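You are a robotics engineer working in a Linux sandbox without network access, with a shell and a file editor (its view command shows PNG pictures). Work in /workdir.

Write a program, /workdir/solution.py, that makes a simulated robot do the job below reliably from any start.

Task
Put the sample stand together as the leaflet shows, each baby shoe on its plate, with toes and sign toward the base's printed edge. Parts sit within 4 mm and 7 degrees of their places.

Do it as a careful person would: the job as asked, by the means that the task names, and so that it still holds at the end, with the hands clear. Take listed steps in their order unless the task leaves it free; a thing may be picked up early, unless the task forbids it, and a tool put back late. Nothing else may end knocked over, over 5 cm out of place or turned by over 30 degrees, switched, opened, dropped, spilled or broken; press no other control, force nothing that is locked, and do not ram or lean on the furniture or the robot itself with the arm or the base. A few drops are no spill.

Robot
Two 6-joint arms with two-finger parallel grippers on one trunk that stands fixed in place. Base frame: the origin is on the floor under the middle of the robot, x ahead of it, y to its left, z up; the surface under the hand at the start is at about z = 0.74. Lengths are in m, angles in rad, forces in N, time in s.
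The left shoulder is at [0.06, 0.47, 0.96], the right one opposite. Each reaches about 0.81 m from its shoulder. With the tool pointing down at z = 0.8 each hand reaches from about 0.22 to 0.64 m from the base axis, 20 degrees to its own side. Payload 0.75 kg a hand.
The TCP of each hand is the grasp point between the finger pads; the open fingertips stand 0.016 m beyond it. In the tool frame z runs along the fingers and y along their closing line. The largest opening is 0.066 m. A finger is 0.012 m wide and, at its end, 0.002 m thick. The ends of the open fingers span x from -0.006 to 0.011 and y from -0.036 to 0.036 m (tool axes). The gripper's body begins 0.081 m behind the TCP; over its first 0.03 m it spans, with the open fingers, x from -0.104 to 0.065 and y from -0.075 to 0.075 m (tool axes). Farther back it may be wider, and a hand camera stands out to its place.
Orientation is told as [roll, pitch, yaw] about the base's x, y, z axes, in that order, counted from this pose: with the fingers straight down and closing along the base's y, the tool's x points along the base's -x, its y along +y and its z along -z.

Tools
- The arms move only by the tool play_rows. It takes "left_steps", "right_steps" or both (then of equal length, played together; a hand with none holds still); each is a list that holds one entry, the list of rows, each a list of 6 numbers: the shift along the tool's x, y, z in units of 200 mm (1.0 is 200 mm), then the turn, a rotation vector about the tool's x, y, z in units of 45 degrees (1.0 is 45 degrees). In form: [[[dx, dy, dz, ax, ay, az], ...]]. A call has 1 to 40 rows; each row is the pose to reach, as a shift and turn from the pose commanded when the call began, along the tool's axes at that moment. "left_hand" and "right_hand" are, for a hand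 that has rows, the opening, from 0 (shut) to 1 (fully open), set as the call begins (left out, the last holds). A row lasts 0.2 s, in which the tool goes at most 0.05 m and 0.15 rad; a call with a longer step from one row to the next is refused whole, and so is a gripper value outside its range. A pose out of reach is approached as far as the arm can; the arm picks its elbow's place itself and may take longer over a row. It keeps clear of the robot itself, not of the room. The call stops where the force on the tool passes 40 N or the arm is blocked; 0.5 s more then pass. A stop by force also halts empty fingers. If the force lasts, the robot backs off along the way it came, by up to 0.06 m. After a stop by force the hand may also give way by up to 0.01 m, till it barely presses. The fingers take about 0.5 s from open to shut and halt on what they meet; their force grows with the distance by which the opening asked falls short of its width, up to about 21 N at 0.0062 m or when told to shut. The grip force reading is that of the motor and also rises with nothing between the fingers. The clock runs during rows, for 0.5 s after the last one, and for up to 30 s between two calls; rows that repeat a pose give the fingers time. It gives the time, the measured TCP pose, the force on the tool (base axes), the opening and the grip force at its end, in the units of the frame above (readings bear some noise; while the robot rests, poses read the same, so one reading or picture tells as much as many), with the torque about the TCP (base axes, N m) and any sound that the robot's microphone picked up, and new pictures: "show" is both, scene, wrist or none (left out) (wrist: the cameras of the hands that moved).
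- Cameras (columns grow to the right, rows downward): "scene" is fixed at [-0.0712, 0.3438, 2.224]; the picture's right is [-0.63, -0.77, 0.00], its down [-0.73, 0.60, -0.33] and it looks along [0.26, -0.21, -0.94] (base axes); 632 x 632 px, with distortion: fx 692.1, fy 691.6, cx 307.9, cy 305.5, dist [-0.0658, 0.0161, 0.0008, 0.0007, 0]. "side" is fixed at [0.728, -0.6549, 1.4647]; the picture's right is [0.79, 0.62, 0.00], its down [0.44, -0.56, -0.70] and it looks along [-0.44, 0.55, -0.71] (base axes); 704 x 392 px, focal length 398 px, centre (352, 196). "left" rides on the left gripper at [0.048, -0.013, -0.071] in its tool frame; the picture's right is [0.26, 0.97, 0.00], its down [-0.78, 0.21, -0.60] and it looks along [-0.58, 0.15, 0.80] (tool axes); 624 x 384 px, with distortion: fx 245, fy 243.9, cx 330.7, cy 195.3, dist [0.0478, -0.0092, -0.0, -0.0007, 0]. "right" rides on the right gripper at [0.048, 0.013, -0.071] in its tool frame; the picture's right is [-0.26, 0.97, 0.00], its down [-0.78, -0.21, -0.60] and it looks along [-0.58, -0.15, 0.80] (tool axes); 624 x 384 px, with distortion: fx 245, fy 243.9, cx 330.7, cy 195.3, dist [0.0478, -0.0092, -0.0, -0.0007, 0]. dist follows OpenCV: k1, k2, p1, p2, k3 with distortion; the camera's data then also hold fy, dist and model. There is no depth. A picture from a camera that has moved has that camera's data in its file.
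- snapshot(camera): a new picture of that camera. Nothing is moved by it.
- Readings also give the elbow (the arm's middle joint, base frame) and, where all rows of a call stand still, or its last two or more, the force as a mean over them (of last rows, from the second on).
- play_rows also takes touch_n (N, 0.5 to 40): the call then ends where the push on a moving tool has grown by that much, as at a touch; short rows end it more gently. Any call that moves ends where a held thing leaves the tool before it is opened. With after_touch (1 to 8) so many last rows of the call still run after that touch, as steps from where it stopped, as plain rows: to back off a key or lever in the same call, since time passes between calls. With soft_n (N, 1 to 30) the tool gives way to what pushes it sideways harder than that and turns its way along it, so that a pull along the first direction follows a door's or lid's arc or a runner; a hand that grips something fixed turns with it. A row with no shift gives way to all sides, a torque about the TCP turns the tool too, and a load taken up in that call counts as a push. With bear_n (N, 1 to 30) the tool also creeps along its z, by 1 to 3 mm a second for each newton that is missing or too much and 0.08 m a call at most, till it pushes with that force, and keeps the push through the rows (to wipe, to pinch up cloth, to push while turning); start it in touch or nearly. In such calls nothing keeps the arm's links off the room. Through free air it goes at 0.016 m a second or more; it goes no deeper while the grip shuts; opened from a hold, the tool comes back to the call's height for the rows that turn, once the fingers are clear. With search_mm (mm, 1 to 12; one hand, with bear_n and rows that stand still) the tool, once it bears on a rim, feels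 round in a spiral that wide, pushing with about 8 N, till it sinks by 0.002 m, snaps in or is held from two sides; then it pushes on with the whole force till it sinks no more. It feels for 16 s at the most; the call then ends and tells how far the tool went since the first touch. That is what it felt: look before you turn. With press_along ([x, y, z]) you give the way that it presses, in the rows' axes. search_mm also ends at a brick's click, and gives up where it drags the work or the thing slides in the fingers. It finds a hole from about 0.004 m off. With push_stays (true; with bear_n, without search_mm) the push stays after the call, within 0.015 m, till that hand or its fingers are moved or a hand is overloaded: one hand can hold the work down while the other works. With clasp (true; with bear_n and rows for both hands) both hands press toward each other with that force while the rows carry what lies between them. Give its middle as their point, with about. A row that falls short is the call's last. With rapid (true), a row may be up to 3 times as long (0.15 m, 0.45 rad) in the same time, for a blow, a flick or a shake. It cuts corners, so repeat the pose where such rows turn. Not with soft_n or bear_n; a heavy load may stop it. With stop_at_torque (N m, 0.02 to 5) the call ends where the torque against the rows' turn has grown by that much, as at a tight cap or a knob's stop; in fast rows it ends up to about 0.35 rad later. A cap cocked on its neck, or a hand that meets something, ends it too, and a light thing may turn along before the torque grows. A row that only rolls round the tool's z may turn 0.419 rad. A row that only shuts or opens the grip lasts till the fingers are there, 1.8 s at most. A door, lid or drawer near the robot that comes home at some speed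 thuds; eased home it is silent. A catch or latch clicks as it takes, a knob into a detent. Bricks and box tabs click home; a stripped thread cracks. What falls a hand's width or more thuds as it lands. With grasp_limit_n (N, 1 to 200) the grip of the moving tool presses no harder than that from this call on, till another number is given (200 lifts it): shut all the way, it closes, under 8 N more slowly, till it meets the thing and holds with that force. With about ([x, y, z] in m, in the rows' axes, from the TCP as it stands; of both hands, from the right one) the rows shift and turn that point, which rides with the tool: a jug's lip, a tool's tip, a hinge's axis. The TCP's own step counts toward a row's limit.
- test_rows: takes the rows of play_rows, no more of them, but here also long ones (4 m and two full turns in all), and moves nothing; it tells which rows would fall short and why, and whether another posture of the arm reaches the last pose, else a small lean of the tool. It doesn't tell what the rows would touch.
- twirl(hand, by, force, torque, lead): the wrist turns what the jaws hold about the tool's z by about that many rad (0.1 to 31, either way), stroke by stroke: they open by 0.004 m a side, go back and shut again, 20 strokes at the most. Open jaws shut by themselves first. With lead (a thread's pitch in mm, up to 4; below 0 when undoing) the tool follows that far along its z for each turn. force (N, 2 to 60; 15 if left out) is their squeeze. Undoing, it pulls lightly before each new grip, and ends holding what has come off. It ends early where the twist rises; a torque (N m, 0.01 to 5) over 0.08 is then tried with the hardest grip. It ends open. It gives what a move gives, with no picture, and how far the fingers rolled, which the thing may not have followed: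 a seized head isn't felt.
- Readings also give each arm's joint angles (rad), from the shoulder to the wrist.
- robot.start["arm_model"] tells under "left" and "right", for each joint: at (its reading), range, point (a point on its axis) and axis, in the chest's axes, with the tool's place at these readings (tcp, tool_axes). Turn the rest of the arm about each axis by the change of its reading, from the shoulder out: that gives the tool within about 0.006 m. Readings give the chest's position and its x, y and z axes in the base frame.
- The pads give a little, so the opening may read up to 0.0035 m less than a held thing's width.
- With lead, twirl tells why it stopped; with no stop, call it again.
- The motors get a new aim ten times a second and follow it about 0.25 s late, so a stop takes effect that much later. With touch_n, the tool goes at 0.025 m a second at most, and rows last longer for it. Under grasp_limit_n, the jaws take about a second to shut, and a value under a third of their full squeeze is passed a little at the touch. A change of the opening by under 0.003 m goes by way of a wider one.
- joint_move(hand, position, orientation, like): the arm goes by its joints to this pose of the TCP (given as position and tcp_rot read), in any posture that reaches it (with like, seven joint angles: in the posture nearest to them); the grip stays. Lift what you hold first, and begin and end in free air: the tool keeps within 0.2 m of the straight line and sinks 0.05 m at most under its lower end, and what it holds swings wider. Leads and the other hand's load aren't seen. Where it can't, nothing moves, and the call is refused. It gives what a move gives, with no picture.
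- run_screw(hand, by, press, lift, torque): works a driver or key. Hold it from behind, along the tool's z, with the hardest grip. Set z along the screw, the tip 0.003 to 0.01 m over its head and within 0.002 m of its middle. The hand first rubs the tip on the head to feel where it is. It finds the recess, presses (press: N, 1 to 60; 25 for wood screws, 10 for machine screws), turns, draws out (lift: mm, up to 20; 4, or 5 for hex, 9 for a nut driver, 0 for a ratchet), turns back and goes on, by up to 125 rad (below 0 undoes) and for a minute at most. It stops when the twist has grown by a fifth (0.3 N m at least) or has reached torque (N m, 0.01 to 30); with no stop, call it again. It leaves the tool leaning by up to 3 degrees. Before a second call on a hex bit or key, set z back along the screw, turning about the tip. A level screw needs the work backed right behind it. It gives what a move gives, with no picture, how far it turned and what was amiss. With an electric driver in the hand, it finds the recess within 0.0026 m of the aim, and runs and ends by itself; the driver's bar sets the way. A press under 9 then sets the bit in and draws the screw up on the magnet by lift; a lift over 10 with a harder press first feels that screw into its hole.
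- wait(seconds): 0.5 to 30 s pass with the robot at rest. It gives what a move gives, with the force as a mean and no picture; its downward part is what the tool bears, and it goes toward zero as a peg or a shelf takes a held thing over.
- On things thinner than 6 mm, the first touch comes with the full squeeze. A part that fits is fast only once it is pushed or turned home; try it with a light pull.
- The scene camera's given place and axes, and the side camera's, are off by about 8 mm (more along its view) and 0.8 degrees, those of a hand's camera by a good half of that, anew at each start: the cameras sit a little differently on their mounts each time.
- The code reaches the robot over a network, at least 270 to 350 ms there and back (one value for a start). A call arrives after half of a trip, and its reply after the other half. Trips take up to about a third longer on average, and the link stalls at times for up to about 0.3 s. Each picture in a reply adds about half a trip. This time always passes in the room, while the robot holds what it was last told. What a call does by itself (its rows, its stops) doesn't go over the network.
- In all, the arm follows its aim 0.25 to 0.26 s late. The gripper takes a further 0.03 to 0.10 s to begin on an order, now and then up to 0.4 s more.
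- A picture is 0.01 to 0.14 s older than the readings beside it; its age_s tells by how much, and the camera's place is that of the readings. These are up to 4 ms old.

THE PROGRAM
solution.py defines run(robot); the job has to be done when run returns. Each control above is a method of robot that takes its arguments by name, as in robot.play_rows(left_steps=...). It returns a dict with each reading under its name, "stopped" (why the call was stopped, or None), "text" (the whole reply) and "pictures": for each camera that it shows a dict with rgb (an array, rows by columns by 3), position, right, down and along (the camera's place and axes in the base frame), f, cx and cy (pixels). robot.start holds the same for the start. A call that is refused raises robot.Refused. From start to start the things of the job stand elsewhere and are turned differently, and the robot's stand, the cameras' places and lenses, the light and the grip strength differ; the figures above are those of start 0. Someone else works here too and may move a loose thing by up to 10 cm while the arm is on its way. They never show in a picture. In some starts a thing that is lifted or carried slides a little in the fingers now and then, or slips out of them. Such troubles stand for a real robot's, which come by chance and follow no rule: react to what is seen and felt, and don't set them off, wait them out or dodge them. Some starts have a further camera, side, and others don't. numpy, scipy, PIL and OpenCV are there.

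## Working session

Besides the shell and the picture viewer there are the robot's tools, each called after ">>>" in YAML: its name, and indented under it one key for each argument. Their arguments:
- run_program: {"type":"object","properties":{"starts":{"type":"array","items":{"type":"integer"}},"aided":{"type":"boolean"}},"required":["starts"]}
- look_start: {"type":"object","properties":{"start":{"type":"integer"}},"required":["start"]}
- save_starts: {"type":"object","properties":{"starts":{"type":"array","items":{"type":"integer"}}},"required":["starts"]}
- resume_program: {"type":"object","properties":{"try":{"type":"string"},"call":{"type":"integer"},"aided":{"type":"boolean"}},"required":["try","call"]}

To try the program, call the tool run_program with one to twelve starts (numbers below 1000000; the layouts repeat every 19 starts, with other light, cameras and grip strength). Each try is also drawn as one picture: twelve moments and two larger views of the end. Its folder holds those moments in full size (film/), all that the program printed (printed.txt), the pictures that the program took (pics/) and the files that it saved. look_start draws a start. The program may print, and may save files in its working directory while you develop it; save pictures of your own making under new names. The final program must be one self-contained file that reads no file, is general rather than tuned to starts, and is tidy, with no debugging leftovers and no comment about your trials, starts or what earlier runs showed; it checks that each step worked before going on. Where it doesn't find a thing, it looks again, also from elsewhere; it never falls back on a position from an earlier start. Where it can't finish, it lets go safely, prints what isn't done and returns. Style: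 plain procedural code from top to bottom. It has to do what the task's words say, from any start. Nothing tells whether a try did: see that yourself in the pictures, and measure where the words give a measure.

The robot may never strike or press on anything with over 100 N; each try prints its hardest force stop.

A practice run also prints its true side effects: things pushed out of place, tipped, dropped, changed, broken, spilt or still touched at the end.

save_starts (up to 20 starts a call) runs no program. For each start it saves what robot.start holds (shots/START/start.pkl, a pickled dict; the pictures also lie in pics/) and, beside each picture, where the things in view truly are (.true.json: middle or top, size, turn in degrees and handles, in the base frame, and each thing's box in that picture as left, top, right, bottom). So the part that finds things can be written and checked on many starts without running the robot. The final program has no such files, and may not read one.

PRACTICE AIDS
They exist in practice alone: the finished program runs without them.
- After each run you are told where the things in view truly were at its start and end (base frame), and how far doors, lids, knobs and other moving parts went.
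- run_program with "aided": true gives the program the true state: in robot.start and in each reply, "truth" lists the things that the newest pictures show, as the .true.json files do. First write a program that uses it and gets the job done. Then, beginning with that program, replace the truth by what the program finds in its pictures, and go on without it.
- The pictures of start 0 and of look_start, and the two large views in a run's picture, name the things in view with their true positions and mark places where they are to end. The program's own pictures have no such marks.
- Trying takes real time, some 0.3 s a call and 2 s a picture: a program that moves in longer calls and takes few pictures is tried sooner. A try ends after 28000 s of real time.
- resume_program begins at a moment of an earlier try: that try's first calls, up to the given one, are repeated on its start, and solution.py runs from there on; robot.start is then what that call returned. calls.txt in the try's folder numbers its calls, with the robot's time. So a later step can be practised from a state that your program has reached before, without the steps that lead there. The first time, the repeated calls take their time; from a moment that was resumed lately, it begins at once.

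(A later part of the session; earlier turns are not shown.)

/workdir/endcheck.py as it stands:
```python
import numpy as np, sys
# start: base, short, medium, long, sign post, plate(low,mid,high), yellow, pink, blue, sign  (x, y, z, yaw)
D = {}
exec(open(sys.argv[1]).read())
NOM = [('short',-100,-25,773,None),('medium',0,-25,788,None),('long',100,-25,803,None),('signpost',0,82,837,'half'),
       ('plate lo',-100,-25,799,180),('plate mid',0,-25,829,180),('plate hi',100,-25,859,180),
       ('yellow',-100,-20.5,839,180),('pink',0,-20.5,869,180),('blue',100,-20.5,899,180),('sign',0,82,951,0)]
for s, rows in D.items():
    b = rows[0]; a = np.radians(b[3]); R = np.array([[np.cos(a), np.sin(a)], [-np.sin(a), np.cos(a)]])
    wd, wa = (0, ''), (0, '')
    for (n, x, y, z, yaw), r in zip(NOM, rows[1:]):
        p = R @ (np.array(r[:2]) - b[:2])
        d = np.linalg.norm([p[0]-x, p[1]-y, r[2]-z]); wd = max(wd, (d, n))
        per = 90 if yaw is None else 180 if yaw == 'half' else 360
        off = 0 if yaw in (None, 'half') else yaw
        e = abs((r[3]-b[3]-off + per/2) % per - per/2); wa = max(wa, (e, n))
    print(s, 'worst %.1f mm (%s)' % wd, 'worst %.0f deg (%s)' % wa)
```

>>> run_program:
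  starts: [1031,1032,1033,1034,1035,1036,1037]

```text
start 1031: the program ran to its end; ended at 1232 s after 411 calls; force stops 0; side effects: none; picture: runs/035_start1031/film.png
truly, at the start (base frame, m): stand base middle [0.337, 0.136, 0.752], turned -93.0 degrees; short post middle [0.506, 0.298, 0.767], turned -82.0 degrees; shoe plate middle [0.377, 0.597, 0.752], turned 2.0 degrees; yellow baby shoe middle [0.263, -0.165, 0.773], turned -86.0 degrees; medium post middle [0.504, 0.395, 0.787], turned -90.0 degrees; shoe plate middle [0.595, 0.264, 0.752], turned -173.0 degrees; pink baby shoe middle [0.384, -0.337, 0.773], turned -169.0 degrees; long post middle [0.503, 0.495, 0.802], turned -90.0 degrees; shoe plate middle [0.275, 0.397, 0.752], turned -103.0 degrees; light blue baby shoe middle [0.305, -0.069, 0.773], turned -89.0 degrees; sign post middle [0.428, 0.485, 0.831], turned -93.0 degrees; purple sign middle [0.493, -0.123, 0.781], turned -103.0 degrees; shoe strap middle [0.271, -0.164, 0.79], turned to -0.0 degrees (shut 0.0, open 110.0); shoe strap middle [0.312, -0.069, 0.79], turned to -0.0 degrees (shut 0.0, open 110.0); shoe strap middle [0.386, -0.344, 0.79], turned to -0.0 degrees (shut 0.0, open 110.0); sign block middle [0.493, -0.123, 0.749], turned -103.0 degrees
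truly, at the end (base frame, m): stand base middle [0.337, 0.136, 0.752], turned -93.0 degrees; short post middle [0.317, 0.237, 0.773], turned 177.0 degrees; shoe plate middle [0.309, 0.038, 0.859], turned 87.0 degrees; yellow baby shoe middle [0.321, 0.238, 0.839], turned 86.0 degrees; medium post middle [0.313, 0.137, 0.788], turned -3.0 degrees; shoe plate middle [0.318, 0.237, 0.799], turned 87.0 degrees; pink baby shoe middle [0.317, 0.137, 0.869], turned 87.0 degrees; long post middle [0.308, 0.037, 0.803], turned 177.0 degrees; shoe plate middle [0.313, 0.137, 0.829], turned 87.0 degrees; light blue baby shoe middle [0.312, 0.036, 0.899], turned 88.0 degrees; sign post middle [0.42, 0.132, 0.837], turned 87.0 degrees; purple sign middle [0.419, 0.132, 0.951], turned -93.0 degrees; shoe strap middle [0.314, 0.239, 0.856], turned to -0.0 degrees (shut 0.0, open 110.0); post rack middle [0.503, 0.47, 0.75], turned -90.0 degrees
truly, parts that move: shoe strap turns from 0 (shut) to 110 (open) degrees: -0 at the start, -0 to -0 on the way, -0 at the end; shoe strap turns from 0 (shut) to 110 (open) degrees: -0 at the start, -0 to -0 on the way, -0 at the end; shoe strap turns from 0 (shut) to 110 (open) degrees: -0 at the start, -0 to -0 on the way, -0 at the end; shoe strap turns from 0 (shut) to 110 (open) degrees: -0 at the start, -0 to -0 on the way, -0 at the end; shoe strap turns from 0 (shut) to 110 (open) degrees: -0 at the start, -0 to -0 on the way, -0 at the end; shoe strap turns from 0 (shut) to 110 (open) degrees: -0 at the start, -0 to -0 on the way, -0 at the end; shoe strap turns from 0 (shut) to 110 (open) degrees: -0 at the start, -0 to -0 on the way, -0 at the end; shoe strap turns from 0 (shut) to 110 (open) degrees: -0 at the start, -0 to -0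 on the way, -0 at the end
the stand is put together

start 1032: the program ran to its end; ended at 1391 s after 481 calls; force stops 0; side effects: none; picture: runs/035_start1032/film.png
truly, at the start (base frame, m): stand base middle [0.439, 0.109, 0.752], turned -2.0 degrees; short post middle [0.42, 0.512, 0.767], turned 58.0 degrees; shoe plate middle [0.272, 0.633, 0.752], turned -10.0 degrees; yellow baby shoe middle [0.301, -0.178, 0.773], turned -83.0 degrees; medium post middle [0.649, 0.341, 0.787], turned -59.0 degrees; shoe plate middle [0.269, 0.452, 0.752], turned -98.0 degrees; pink baby shoe middle [0.344, -0.307, 0.773], turned -72.0 degrees; long post middle [0.597, 0.426, 0.802], turned -59.0 degrees; shoe plate middle [0.27, 0.278, 0.752], turned 85.0 degrees; light blue baby shoe middle [0.294, -0.07, 0.773], turned -81.0 degrees; sign post middle [0.505, 0.606, 0.831], turned 101.0 degrees; purple sign middle [0.511, -0.161, 0.781], turned -109.0 degrees; shoe strap middle [0.351, -0.305, 0.79], turned to -0.0 degrees (shut 0.0, open 110.0); shoe strap middle [0.302, -0.069, 0.79], turned to -0.0 degrees (shut 0.0, open 110.0); shoe strap middle [0.309, -0.177, 0.79], turned to -0.0 degrees (shut 0.0, open 110.0); sign block middle [0.511, -0.161, 0.749], turned -109.0 degrees
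truly, at the end (base frame, m): stand base middle [0.439, 0.109, 0.752], turned -2.0 degrees; short post middle [0.339, 0.088, 0.773], turned -92.0 degrees; shoe plate middle [0.338, 0.089, 0.799], turned 178.0 degrees; yellow baby shoe middle [0.337, 0.091, 0.839], turned 178.0 degrees; medium post middle [0.439, 0.084, 0.788], turned -91.0 degrees; shoe plate middle [0.539, 0.082, 0.859], turned 178.0 degrees; pink baby shoe middle [0.439, 0.087, 0.869], turned 180.0 degrees; long post middle [0.539, 0.081, 0.803], turned -92.0 degrees; shoe plate middle [0.439, 0.085, 0.829], turned 179.0 degrees; light blue baby shoe middle [0.539, 0.086, 0.899], turned 178.0 degrees; sign post middle [0.442, 0.191, 0.837], turned -2.0 degrees; purple sign middle [0.442, 0.191, 0.951], turned -2.0 degrees
truly, parts that move: shoe strap turns from 0 (shut) to 110 (open) degrees: -0 at the start, -0 to -0 on the way, -0 at the end; shoe strap turns from 0 (shut) to 110 (open) degrees: -0 at the start, -0 to -0 on the way, -0 at the end; shoe strap turns from 0 (shut) to 110 (open) degrees: -0 at the start, -0 to -0 on the way, -0 at the end; shoe strap turns from 0 (shut) to 110 (open) degrees: -0 at the start, -0 to -0 on the way, -0 at the end; shoe strap turns from 0 (shut) to 110 (open) degrees: 0 at the start, 0 to 0 on the way, 0 at the end; shoe strap turns from 0 (shut) to 110 (open) degrees: 0 at the start, 0 to 0 on the way, 0 at the end; shoe strap turns from 0 (shut) to 110 (open) degrees: 0 at the start, 0 to 0 on the way, 0 at the end; shoe strap turns from 0 (shut) to 110 (open) degrees: 0 at the start, 0 to 0 on the way, 0 at the end
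the left hand can't reach
the stand is put together

start 1033: the program ran to its end; ended at 1290 s after 439 calls; force stops 0; side effects: none; picture: runs/035_start1033/film.png
truly, at the start (base frame, m): stand base middle [0.53, 0.14, 0.752], turned 97.0 degrees; short post middle [0.451, 0.388, 0.767], turned 42.0 degrees; shoe plate middle [0.359, 0.494, 0.752], turned -57.0 degrees; yellow baby shoe middle [0.345, -0.163, 0.773], turned 85.0 degrees; medium post middle [0.532, 0.352, 0.787], turned -89.0 degrees; shoe plate middle [0.372, 0.671, 0.752], turned -90.0 degrees; pink baby shoe middle [0.416, -0.333, 0.773], turned -94.0 degrees; long post middle [0.529, 0.452, 0.802], turned -89.0 degrees; shoe plate middle [0.329, 0.138, 0.752], turned -180.0 degrees; light blue baby shoe middle [0.311, -0.06, 0.773], turned -92.0 degrees; sign post middle [0.733, 0.409, 0.831], turned -29.0 degrees; purple sign middle [0.572, -0.145, 0.781], turned -74.0 degrees; shoe strap middle [0.338, -0.162, 0.79], turned to -0.0 degrees (shut 0.0, open 110.0); shoe strap middle [0.318, -0.06, 0.79], turned to -0.0 degrees (shut 0.0, open 110.0); shoe strap middle [0.424, -0.333, 0.79], turned to -0.0 degrees (shut 0.0, open 110.0); sign block middle [0.572, -0.145, 0.749], turned -74.0 degrees
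truly, at the end (base frame, m): stand base middle [0.53, 0.14, 0.752], turned 97.0 degrees; short post middle [0.568, 0.044, 0.773], turned -83.0 degrees; shoe plate middle [0.542, 0.242, 0.859], turned -82.0 degrees; yellow baby shoe middle [0.563, 0.042, 0.839], turned -83.0 degrees; medium post middle [0.555, 0.143, 0.788], turned -173.0 degrees; shoe plate middle [0.554, 0.143, 0.829], turned -83.0 degrees; pink baby shoe middle [0.55, 0.143, 0.869], turned -83.0 degrees; long post middle [0.542, 0.243, 0.803], turned 98.0 degrees; shoe plate middle [0.567, 0.043, 0.799], turned -82.0 degrees; light blue baby shoe middle [0.539, 0.242, 0.899], turned -82.0 degrees; sign post middle [0.449, 0.13, 0.837], turned -83.0 degrees; purple sign middle [0.449, 0.13, 0.951], turned 98.0 degrees; shoe strap middle [0.547, 0.243, 0.916], turned to -0.0 degrees (shut 0.0, open 110.0); post rack middle [0.53, 0.427, 0.75], turned -88.0 degrees
truly, parts that move: shoe strap turns from 0 (shut) to 110 (open) degrees: -0 at the start, -0 to -0 on the way, -0 at the end; shoe strap turns from 0 (shut) to 110 (open) degrees: -0 at the start, -0 to -0 on the way, -0 at the end; shoe strap turns from 0 (shut) to 110 (open) degrees: -0 at the start, -0 to -0 on the way, -0 at the end; shoe strap turns from 0 (shut) to 110 (open) degrees: -0 at the start, -0 to -0 on the way, -0 at the end; shoe strap turns from 0 (shut) to 110 (open) degrees: -0 at the start, -0 to -0 on the way, -0 at the end; shoe strap turns from 0 (shut) to 110 (open) degrees: -0 at the start, -0 to -0 on the way, -0 at the end; shoe strap turns from 0 (shut) to 110 (open) degrees: -0 at the start, -0 to -0 on the way, -0 at the end; shoe strap turns from 0 (shut) to 110 (open) degrees: -0 at the start, -0 to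 -0 on the way, -0 at the end
the stand is put together

start 1034: the program ran to its end; ended at 1328 s after 460 calls; force stops 0; side effects: none; picture: runs/035_start1034/film.png
truly, at the start (base frame, m): stand base middle [0.49, 0.189, 0.752], turned -13.0 degrees; short post middle [0.788, 0.308, 0.767], turned -57.0 degrees; shoe plate middle [0.463, 0.686, 0.752], turned 121.0 degrees; yellow baby shoe middle [0.402, -0.125, 0.773], turned -90.0 degrees; medium post middle [0.595, 0.445, 0.787], turned -90.0 degrees; shoe plate middle [0.459, 0.549, 0.752], turned -112.0 degrees; pink baby shoe middle [0.467, -0.244, 0.773], turned -79.0 degrees; long post middle [0.595, 0.545, 0.802], turned -90.0 degrees; shoe plate middle [0.435, 0.4, 0.752], turned -77.0 degrees; light blue baby shoe middle [0.441, 0.0, 0.773], turned -85.0 degrees; sign post middle [0.763, 0.42, 0.831], turned -6.0 degrees; purple sign middle [0.631, -0.092, 0.781], turned -76.0 degrees; shoe strap middle [0.41, -0.125, 0.79], turned to -0.0 degrees (shut 0.0, open 110.0); shoe strap middle [0.475, -0.243, 0.79], turned to -0.0 degrees (shut 0.0, open 110.0); shoe strap middle [0.449, 0.001, 0.79], turned to -0.0 degrees (shut 0.0, open 110.0); sign block middle [0.631, -0.092, 0.749], turned -76.0 degrees
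truly, at the end (base frame, m): stand base middle [0.49, 0.189, 0.752], turned -13.0 degrees; short post middle [0.388, 0.188, 0.773], turned 166.0 degrees; shoe plate middle [0.387, 0.188, 0.799], turned 166.0 degrees; yellow baby shoe middle [0.389, 0.19, 0.839], turned 166.0 degrees; medium post middle [0.485, 0.165, 0.788], turned -103.0 degrees; shoe plate middle [0.582, 0.143, 0.859], turned 168.0 degrees; pink baby shoe middle [0.484, 0.168, 0.869], turned 168.0 degrees; long post middle [0.582, 0.142, 0.803], turned 167.0 degrees; shoe plate middle [0.485, 0.166, 0.829], turned 168.0 degrees; light blue baby shoe middle [0.582, 0.147, 0.899], turned 167.0 degrees; sign post middle [0.509, 0.269, 0.837], turned -13.0 degrees; purple sign middle [0.51, 0.268, 0.951], turned -13.0 degrees
truly, parts that move: shoe strap turns from 0 (shut) to 110 (open) degrees: -0 at the start, -0 to -0 on the way, -0 at the end; shoe strap turns from 0 (shut) to 110 (open) degrees: -0 at the start, -0 to -0 on the way, -0 at the end; shoe strap turns from 0 (shut) to 110 (open) degrees: -0 at the start, -0 to -0 on the way, -0 at the end; shoe strap turns from 0 (shut) to 110 (open) degrees: -0 at the start, -0 to -0 on the way, -0 at the end; shoe strap turns from 0 (shut) to 110 (open) degrees: -0 at the start, -0 to -0 on the way, -0 at the end; shoe strap turns from 0 (shut) to 110 (open) degrees: -0 at the start, -0 to -0 on the way, -0 at the end; shoe strap turns from 0 (shut) to 110 (open) degrees: -0 at the start, -0 to -0 on the way, -0 at the end; shoe strap turns from 0 (shut) to 110 (open) degrees: -0 at the start, -0 to -0 on the way, -0 at the end
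the stand is put together

start 1035: the program ran to its end; ended at 1343 s after 446 calls; force stops 0; side effects: none; picture: runs/035_start1035/film.png
truly, at the start (base frame, m): stand base middle [0.462, 0.238, 0.752], turned -94.0 degrees; short post middle [0.464, 0.625, 0.767], turned -83.0 degrees; shoe plate middle [0.383, 0.771, 0.752], turned 121.0 degrees; yellow baby shoe middle [0.389, -0.09, 0.773], turned -102.0 degrees; medium post middle [0.61, 0.504, 0.787], turned -91.0 degrees; shoe plate middle [0.739, 0.57, 0.752], turned -16.0 degrees; pink baby shoe middle [0.478, -0.257, 0.773], turned 136.0 degrees; long post middle [0.611, 0.604, 0.802], turned -91.0 degrees; shoe plate middle [0.424, 0.475, 0.752], turned -82.0 degrees; light blue baby shoe middle [0.383, 0.022, 0.773], turned -84.0 degrees; sign post middle [0.41, 0.558, 0.831], turned -143.0 degrees; purple sign middle [0.55, -0.047, 0.781], turned -116.0 degrees; shoe strap middle [0.397, -0.092, 0.79], turned to -0.0 degrees (shut 0.0, open 110.0); shoe strap middle [0.391, 0.023, 0.79], turned to -0.0 degrees (shut 0.0, open 110.0); shoe strap middle [0.472, -0.262, 0.79], turned to -0.0 degrees (shut 0.0, open 110.0); sign block middle [0.55, -0.047, 0.749], turned -116.0 degrees
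truly, at the end (base frame, m): stand base middle [0.462, 0.238, 0.752], turned -94.0 degrees; short post middle [0.445, 0.339, 0.773], turned 86.0 degrees; shoe plate middle [0.446, 0.339, 0.799], turned 86.0 degrees; yellow baby shoe middle [0.448, 0.34, 0.839], turned 86.0 degrees; medium post middle [0.438, 0.24, 0.788], turned 176.0 degrees; shoe plate middle [0.431, 0.14, 0.859], turned 86.0 degrees; pink baby shoe middle [0.442, 0.239, 0.869], turned 86.0 degrees; long post middle [0.43, 0.14, 0.803], turned 86.0 degrees; shoe plate middle [0.439, 0.24, 0.829], turned 86.0 degrees; light blue baby shoe middle [0.435, 0.14, 0.899], turned 85.0 degrees; sign post middle [0.544, 0.232, 0.837], turned 86.0 degrees; purple sign middle [0.544, 0.232, 0.951], turned -94.0 degrees; shoe strap middle [0.44, 0.34, 0.856], turned to -0.0 degrees (shut 0.0, open 110.0); shoe strap middle [0.434, 0.24, 0.886], turned to -0.0 degrees (shut 0.0, open 110.0)
truly, parts that move: shoe strap turns from 0 (shut) to 110 (open) degrees: -0 at the start, -0 to -0 on the way, -0 at the end; shoe strap turns from 0 (shut) to 110 (open) degrees: -0 at the start, -0 to -0 on the way, -0 at the end; shoe strap turns from 0 (shut) to 110 (open) degrees: -0 at the start, -0 to -0 on the way, -0 at the end; shoe strap turns from 0 (shut) to 110 (open) degrees: -0 at the start, -0 to -0 on the way, -0 at the end; shoe strap turns from 0 (shut) to 110 (open) degrees: -0 at the start, -0 to -0 on the way, -0 at the end; shoe strap turns from 0 (shut) to 110 (open) degrees: -0 at the start, -0 to -0 on the way, -0 at the end; shoe strap turns from 0 (shut) to 110 (open) degrees: -0 at the start, -0 to -0 on the way, -0 at the end; shoe strap turns from 0 (shut) to 110 (open) degrees: -0 at the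 start, -0 to -0 on the way, -0 at the end
the stand is put together

start 1036: the program ran to its end; ended at 1305 s after 442 calls; force stops 0; side effects: none; picture: runs/035_start1036/film.png
truly, at the start (base frame, m): stand base middle [0.35, 0.14, 0.752], turned -108.0 degrees; short post middle [0.53, 0.512, 0.767], turned 157.0 degrees; shoe plate middle [0.386, 0.672, 0.752], turned -127.0 degrees; yellow baby shoe middle [0.316, -0.161, 0.773], turned -72.0 degrees; medium post middle [0.585, 0.28, 0.787], turned -101.0 degrees; shoe plate middle [0.303, 0.512, 0.752], turned 23.0 degrees; pink baby shoe middle [0.374, -0.346, 0.773], turned -177.0 degrees; long post middle [0.603, 0.378, 0.802], turned -101.0 degrees; shoe plate middle [0.309, 0.376, 0.752], turned -100.0 degrees; light blue baby shoe middle [0.554, 0.03, 0.773], turned 9.0 degrees; sign post middle [0.472, 0.351, 0.831], turned 98.0 degrees; purple sign middle [0.52, -0.18, 0.781], turned -84.0 degrees; shoe strap middle [0.374, -0.353, 0.79], turned to -0.0 degrees (shut 0.0, open 110.0); shoe strap middle [0.323, -0.159, 0.79], turned to -0.0 degrees (shut 0.0, open 110.0); sign block middle [0.52, -0.18, 0.749], turned -84.0 degrees; shoe strap middle [0.553, 0.037, 0.79], turned to -0.0 degrees (shut 0.0, open 110.0)
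truly, at the end (base frame, m): stand base middle [0.35, 0.14, 0.752], turned -109.0 degrees; short post middle [0.358, 0.242, 0.773], turned 161.0 degrees; shoe plate middle [0.327, 0.148, 0.829], turned 72.0 degrees; yellow baby shoe middle [0.363, 0.24, 0.839], turned 72.0 degrees; medium post middle [0.326, 0.147, 0.788], turned 161.0 degrees; shoe plate middle [0.359, 0.242, 0.799], turned 71.0 degrees; pink baby shoe middle [0.331, 0.147, 0.869], turned 71.0 degrees; long post middle [0.295, 0.053, 0.803], turned 71.0 degrees; shoe plate middle [0.295, 0.052, 0.859], turned 71.0 degrees; light blue baby shoe middle [0.299, 0.052, 0.899], turned 71.0 degrees; sign post middle [0.428, 0.113, 0.837], turned -108.0 degrees; purple sign middle [0.428, 0.114, 0.951], turned -107.0 degrees; shoe strap middle [0.356, 0.242, 0.856], turned to -0.0 degrees (shut 0.0, open 110.0)
truly, parts that move: shoe strap turns from 0 (shut) to 110 (open) degrees: -0 at the start, -0 to -0 on the way, -0 at the end; shoe strap turns from 0 (shut) to 110 (open) degrees: -0 at the start, -0 to -0 on the way, -0 at the end; shoe strap turns from 0 (shut) to 110 (open) degrees: -0 at the start, -0 to -0 on the way, -0 at the end; shoe strap turns from 0 (shut) to 110 (open) degrees: -0 at the start, -0 to -0 on the way, -0 at the end; shoe strap turns from 0 (shut) to 110 (open) degrees: -0 at the start, -0 to -0 on the way, -0 at the end; shoe strap turns from 0 (shut) to 110 (open) degrees: -0 at the start, -0 to -0 on the way, -0 at the end; shoe strap turns from 0 (shut) to 110 (open) degrees: -0 at the start, -0 to -0 on the way, -0 at the end; shoe strap turns from 0 (shut) to 110 (open) degrees: -0 at the start, -0 to -0 on the way, -0 at the end
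the stand is put together

start 1037: the program ran to its end; ended at 1281 s after 438 calls; force stops 0; side effects: none; picture: runs/035_start1037/film.png
truly, at the start (base frame, m): stand base middle [0.491, 0.26, 0.752], turned -96.0 degrees; short post middle [0.51, 0.49, 0.767], turned -30.0 degrees; shoe plate middle [0.386, 0.7, 0.752], turned -163.0 degrees; yellow baby shoe middle [0.365, -0.098, 0.773], turned -78.0 degrees; medium post middle [0.572, 0.536, 0.787], turned -96.0 degrees; shoe plate middle [0.386, 0.5, 0.752], turned -115.0 degrees; pink baby shoe middle [0.455, -0.264, 0.773], turned -121.0 degrees; long post middle [0.584, 0.635, 0.802], turned -96.0 degrees; shoe plate middle [0.699, 0.339, 0.752], turned 4.0 degrees; light blue baby shoe middle [0.394, 0.02, 0.773], turned -91.0 degrees; sign post middle [0.565, 0.466, 0.831], turned -122.0 degrees; purple sign middle [0.546, -0.085, 0.781], turned -67.0 degrees; shoe strap middle [0.373, -0.097, 0.79], turned to -0.0 degrees (shut 0.0, open 110.0); shoe strap middle [0.402, 0.019, 0.79], turned to -0.0 degrees (shut 0.0, open 110.0); shoe strap middle [0.461, -0.268, 0.79], turned to -0.0 degrees (shut 0.0, open 110.0); sign block middle [0.546, -0.085, 0.749], turned -67.0 degrees
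truly, at the end (base frame, m): stand base middle [0.491, 0.26, 0.752], turned -96.0 degrees; short post middle [0.477, 0.362, 0.773], turned 84.0 degrees; shoe plate middle [0.478, 0.362, 0.799], turned 84.0 degrees; yellow baby shoe middle [0.482, 0.362, 0.839], turned 84.0 degrees; medium post middle [0.466, 0.262, 0.788], turned 174.0 degrees; shoe plate middle [0.467, 0.262, 0.829], turned 84.0 degrees; pink baby shoe middle [0.471, 0.262, 0.87], turned 84.0 degrees; long post middle [0.456, 0.162, 0.803], turned 84.0 degrees; shoe plate middle [0.457, 0.162, 0.859], turned 85.0 degrees; light blue baby shoe middle [0.461, 0.163, 0.899], turned 84.0 degrees; sign post middle [0.573, 0.251, 0.837], turned 84.0 degrees; purple sign middle [0.573, 0.251, 0.951], turned -96.0 degrees; shoe strap middle [0.475, 0.363, 0.856], turned to -0.0 degrees (shut 0.0, open 110.0); shoe strap middle [0.463, 0.263, 0.886], turned to -0.0 degrees (shut 0.0, open 110.0); shoe strap middle [0.454, 0.164, 0.916], turned to -0.0 degrees (shut 0.0, open 110.0)
truly, parts that move: shoe strap turns from 0 (shut) to 110 (open) degrees: -0 at the start, -0 to -0 on the way, -0 at the end; shoe strap turns from 0 (shut) to 110 (open) degrees: -0 at the start, -0 to -0 on the way, -0 at the end; shoe strap turns from 0 (shut) to 110 (open) degrees: -0 at the start, -0 to -0 on the way, -0 at the end; shoe strap turns from 0 (shut) to 110 (open) degrees: -0 at the start, -0 to -0 on the way, -0 at the end; shoe strap turns from 0 (shut) to 110 (open) degrees: -0 at the start, -0 to -0 on the way, -0 at the end; shoe strap turns from 0 (shut) to 110 (open) degrees: -0 at the start, -0 to -0 on the way, -0 at the end; shoe strap turns from 0 (shut) to 110 (open) degrees: -0 at the start, -0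 to -0 on the way, -0 at the end; shoe strap turns from 0 (shut) to 110 (open) degrees: -0 at the start, -0 to -0 on the way, -0 at the end
the low plate isn't seen where it was
the stand is put together
```

```bash
cd /workdir && cat > e35.txt <<'EOF'
D[1031]=[(337,136,752,-93),(317,237,773,177),(313,137,788,-3),(308,37,803,177),(420,132,837,87),(318,237,799,87),(313,137,829,87),(309,38,859,87),(321,238,839,86),(317,137,869,87),(312,36,899,88),(419,132,951,-93)]
D[1032]=[(439,109,752,-2),(339,88,773,-92),(439,84,788,-91),(539,81,803,-92),(442,191,837,-2),(338,89,799,178),(439,85,829,179),(539,82,859,178),(337,91,839,178),(439,87,869,180),(539,86,899,178),(442,191,951,-2)]
D[1033]=[(530,140,752,97),(568,44,773,-83),(555,143,788,-173),(542,243,803,98),(449,130,837,-83),(567,43,799,-82),(554,143,829,-83),(542,242,859,-82),(563,42,839,-83),(550,143,869,-83),(539,242,899,-82),(449,130,951,98)]
D[1034]=[(490,189,752,-13),(388,188,773,166),(485,165,788,-103),(582,142,803,167),(509,269,837,-13),(387,188,799,166),(485,166,829,168),(582,143,859,168),(389,190,839,166),(484,168,869,168),(582,147,899,167),(510,268,951,-13)]
D[1035]=[(462,238,752,-94),(445,339,773,86),(438,240,788,176),(430,140,803,86),(544,232,837,86),(446,339,799,86),(439,240,829,86),(431,140,859,86),(448,340,839,86),(442,239,869,86),(435,140,899,85),(544,232,951,-94)]
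D[1036]=[(350,140,752,-109),(358,242,773,161),(326,147,788,161),(295,53,803,71),(428,113,837,-108),(359,242,799,71),(327,148,829,72),(295,52,859,71),(363,240,839,72),(331,147,869,71),(299,52,899,71),(428,114,951,-107)]
D[1037]=[(491,260,752,-96),(477,362,773,84),(466,262,788,174),(456,162,803,84),(573,251,837,84),(478,362,799,84),(467,262,829,84),(457,162,859,85),(482,362,839,84),(471,262,870,84),(461,163,899,84),(573,251,951,-96)]
EOF
python3 endcheck.py e35.txt; cmp solution.py runs/035_start1037/solution.py && echo same
for d in runs/034_* runs/035_*; do echo "== $d: $(tr '\n' '|' < $d/printed.txt)"; done
grep -n "#" solution.py | head -60; grep -n -i "trial\|start [0-9]\|earlier run\|debug\|truth" solution.py | head
```

```text
1031 worst 2.3 mm (plate hi) worst 1 deg (yellow)
1032 worst 1.7 mm (plate hi) worst 2 deg (pink)
1033 worst 1.3 mm (yellow) worst 1 deg (sign)
1034 worst 1.8 mm (yellow) worst 1 deg (yellow)
1035 worst 2.0 mm (plate lo) worst 1 deg (blue)
1036 worst 2.0 mm (plate hi) worst 2 deg (sign)
1037 worst 1.8 mm (plate hi) worst 1 deg (plate hi)
same
== runs/034_start1019: the left hand was stopped: stopped in row 13 (left hand): the held thing left the tool; the commanded pose is now the measured one|the stand is put together|
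== runs/034_start1020: the stand is put together|
== runs/034_start1021: the yellow shoe isn't seen where it was|the stand is put together|
== runs/034_start1022: the middle plate isn't seen where it was|the stand is put together|
== runs/034_start1023: the stand is put together|
== runs/034_start1024: the stand is put together|
== runs/034_start1025: the middle plate isn't seen where it was|the stand is put together|
== runs/034_start1026: the stand is put together|
== runs/034_start1027: the stand is put together|
== runs/034_start1028: the stand is put together|
== runs/034_start1029: the stand is put together|
== runs/034_start1030: the stand is put together|
== runs/035_start1031: the stand is put together|
== runs/035_start1032: the left hand can't reach|the stand is put together|
== runs/035_start1033: the stand is put together|
== runs/035_start1034: the stand is put together|
== runs/035_start1035: the stand is put together|
== runs/035_start1036: the stand is put together|
== runs/035_start1037: the low plate isn't seen where it was|the stand is put together|
31:# ---------------------------------------------------------------- poses
99:# ---------------------------------------------------------------- arm kinematics
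150:# ---------------------------------------------------------------- colours
151:# Ranges of log(red / green), log(blue / green) and log(green), all against white. A line
152:# between two colours is known by the one that comes first here.
173:# ---------------------------------------------------------------- shapes
174:# A thing's frame has its origin under its middle, z up, toes along +y and print facing -y.
287:# One half of a shoe, in tenths of a mm. Each row is a ring from the heel to the toe, going up from the
288:# sole and down inside: first the rings' x, then their y, then their z.
312:# The back and front edges of the strap (x, y, z), and the side of the loop at the heel (y, z).
360:# The finger on the +y side of the shut hand: its solids, and straight edges with their outward sides.
372:# ---------------------------------------------------------------- what is known, and how well
373:# Every thing and camera is a node with a pose in its parent (None is the room). An arm is a
374:# node too: its joints read off by a steady amount plus a drift that changes with posture.
497:# ---------------------------------------------------------------- pictures
500:# The robot's pedestal: with a margin to keep clear of, and as it hides things from the hands' cameras.
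638:# ---------------------------------------------------------------- fitting outlines
641:# A glossy face that is seen at less than this angle mirrors the room, and so doesn't show.
643:# The share of its outline that has to lie on edges of its colour for a thing to count as seen.
697:    # A post is told by its ends, which are only a small part of its outline.
776:        # A last unknown takes up edges that all look a little too far out or in.
787:    # The support counts edges of the right colour; the firmness counts edges of any colour.
869:# ---------------------------------------------------------------- finding things
874:# The directions, in its own axes, that may point down once a part has fallen.
1088:    # A plate has nearly the same outline whichever way up it lies.
1188:# ---------------------------------------------------------------- moving the arms
1189:# The joints are soft and stick, so each is aimed past its goal by the lag that it has
1190:# shown in that direction. The shoulder's lag grows with the reach.
1306:# ---------------------------------------------------------------- keeping clear
1308:# Rows of z, radius, y and the xs of balls that fill one finger of the shut hand (mm).
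1316:# Boxes that cover the leaning leaflet and what is behind it.
1458:# ---------------------------------------------------------------- looking
1595:    # Till things are found, the hands stay above the tallest part and, farther out, the leaflet.
1752:# ---------------------------------------------------------------- what goes where
1785:# ---------------------------------------------------------------- grips
1861:            # The camera has to see a post's foot, so there the hand should lean to the camera's side.
1869:        # A post that has fallen is taken with the very tips of the fingers.
1884:# ---------------------------------------------------------------- planning carries
2068:    # The plates are all alike: whichever is easiest goes on the lowest free post.
2074:# ---------------------------------------------------------------- taking hold and letting go
2139:    # The fingers bring the part to their middle and, unless the grip is rough, turn it square.
2199:        # Nothing has held the hand up, so the part is higher than it seemed.
2220:# ---------------------------------------------------------------- setting parts in
2413:# ---------------------------------------------------------------- the job
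728:    """The twist, near mean, that lays the most lines on edges: random trials that close in."""
732:        trials = centre + RANDOM.standard_normal((500, 6)) @ root.T
733:        trials[0] = centre
734:        moved = trials @ lines.pull.T
739:        total = soft[rows, index] @ lines.weight - 0.15 * np.sum((trials - mean) @ prior * (trials - mean), 1)
740:        best = trials[np.argsort(-total)[:30]]
1064:    before, trials, centre = remember(), [], shift(*(thing.shape.low + thing.shape.high) / 2)
1072:            trials.append(Bag(support=support, memory=remember(), place=thing.local, chosen=chosen, score=score))
1073:            trials.sort(key=lambda trial: -trial.support)
1091:        for trial, flip in product(trials[:leaders], flips):
```

View /workdir/runs/035_start1032/film.png

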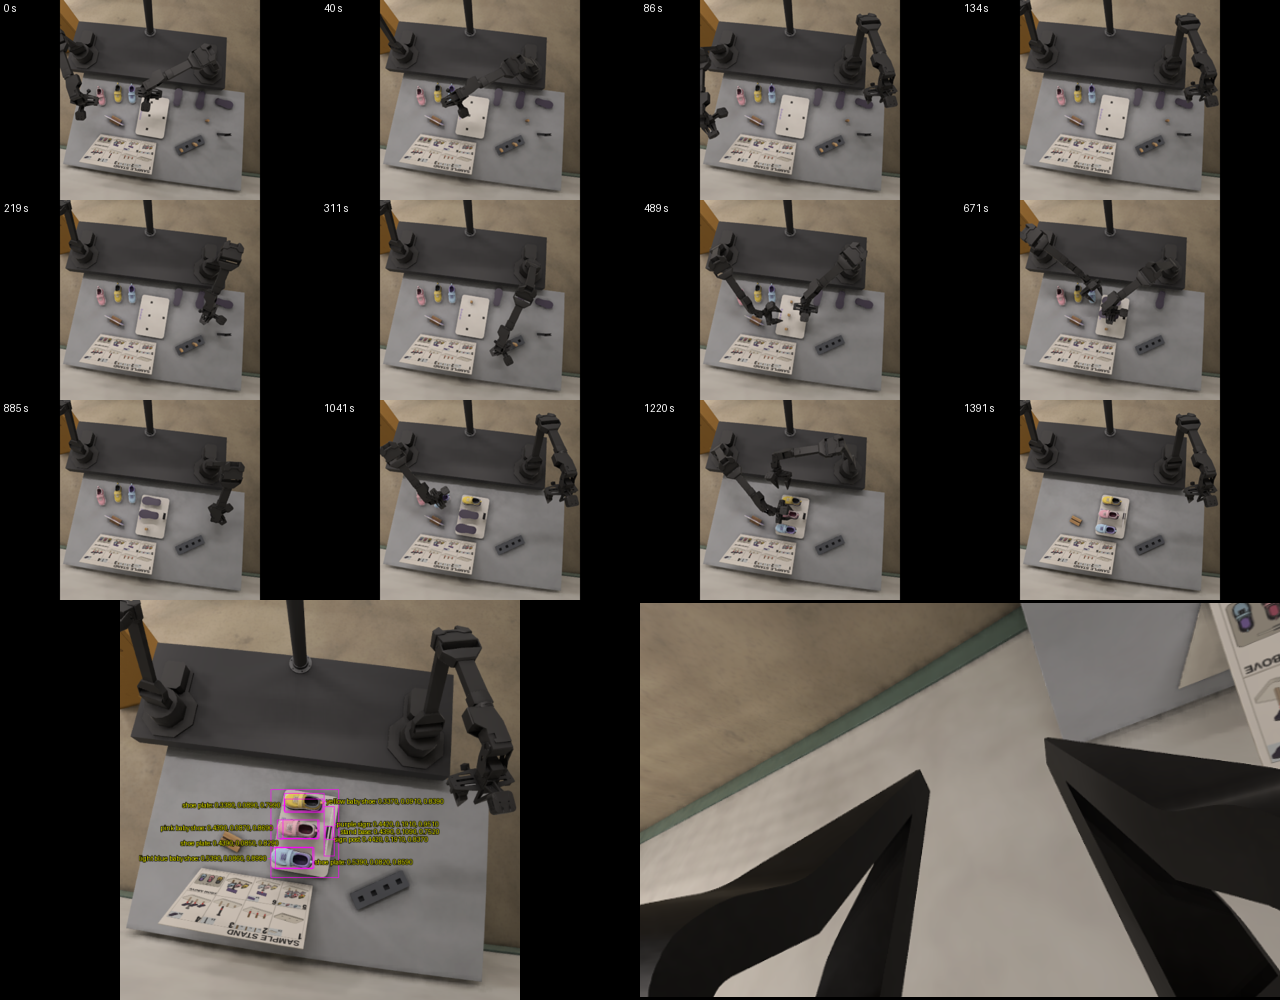

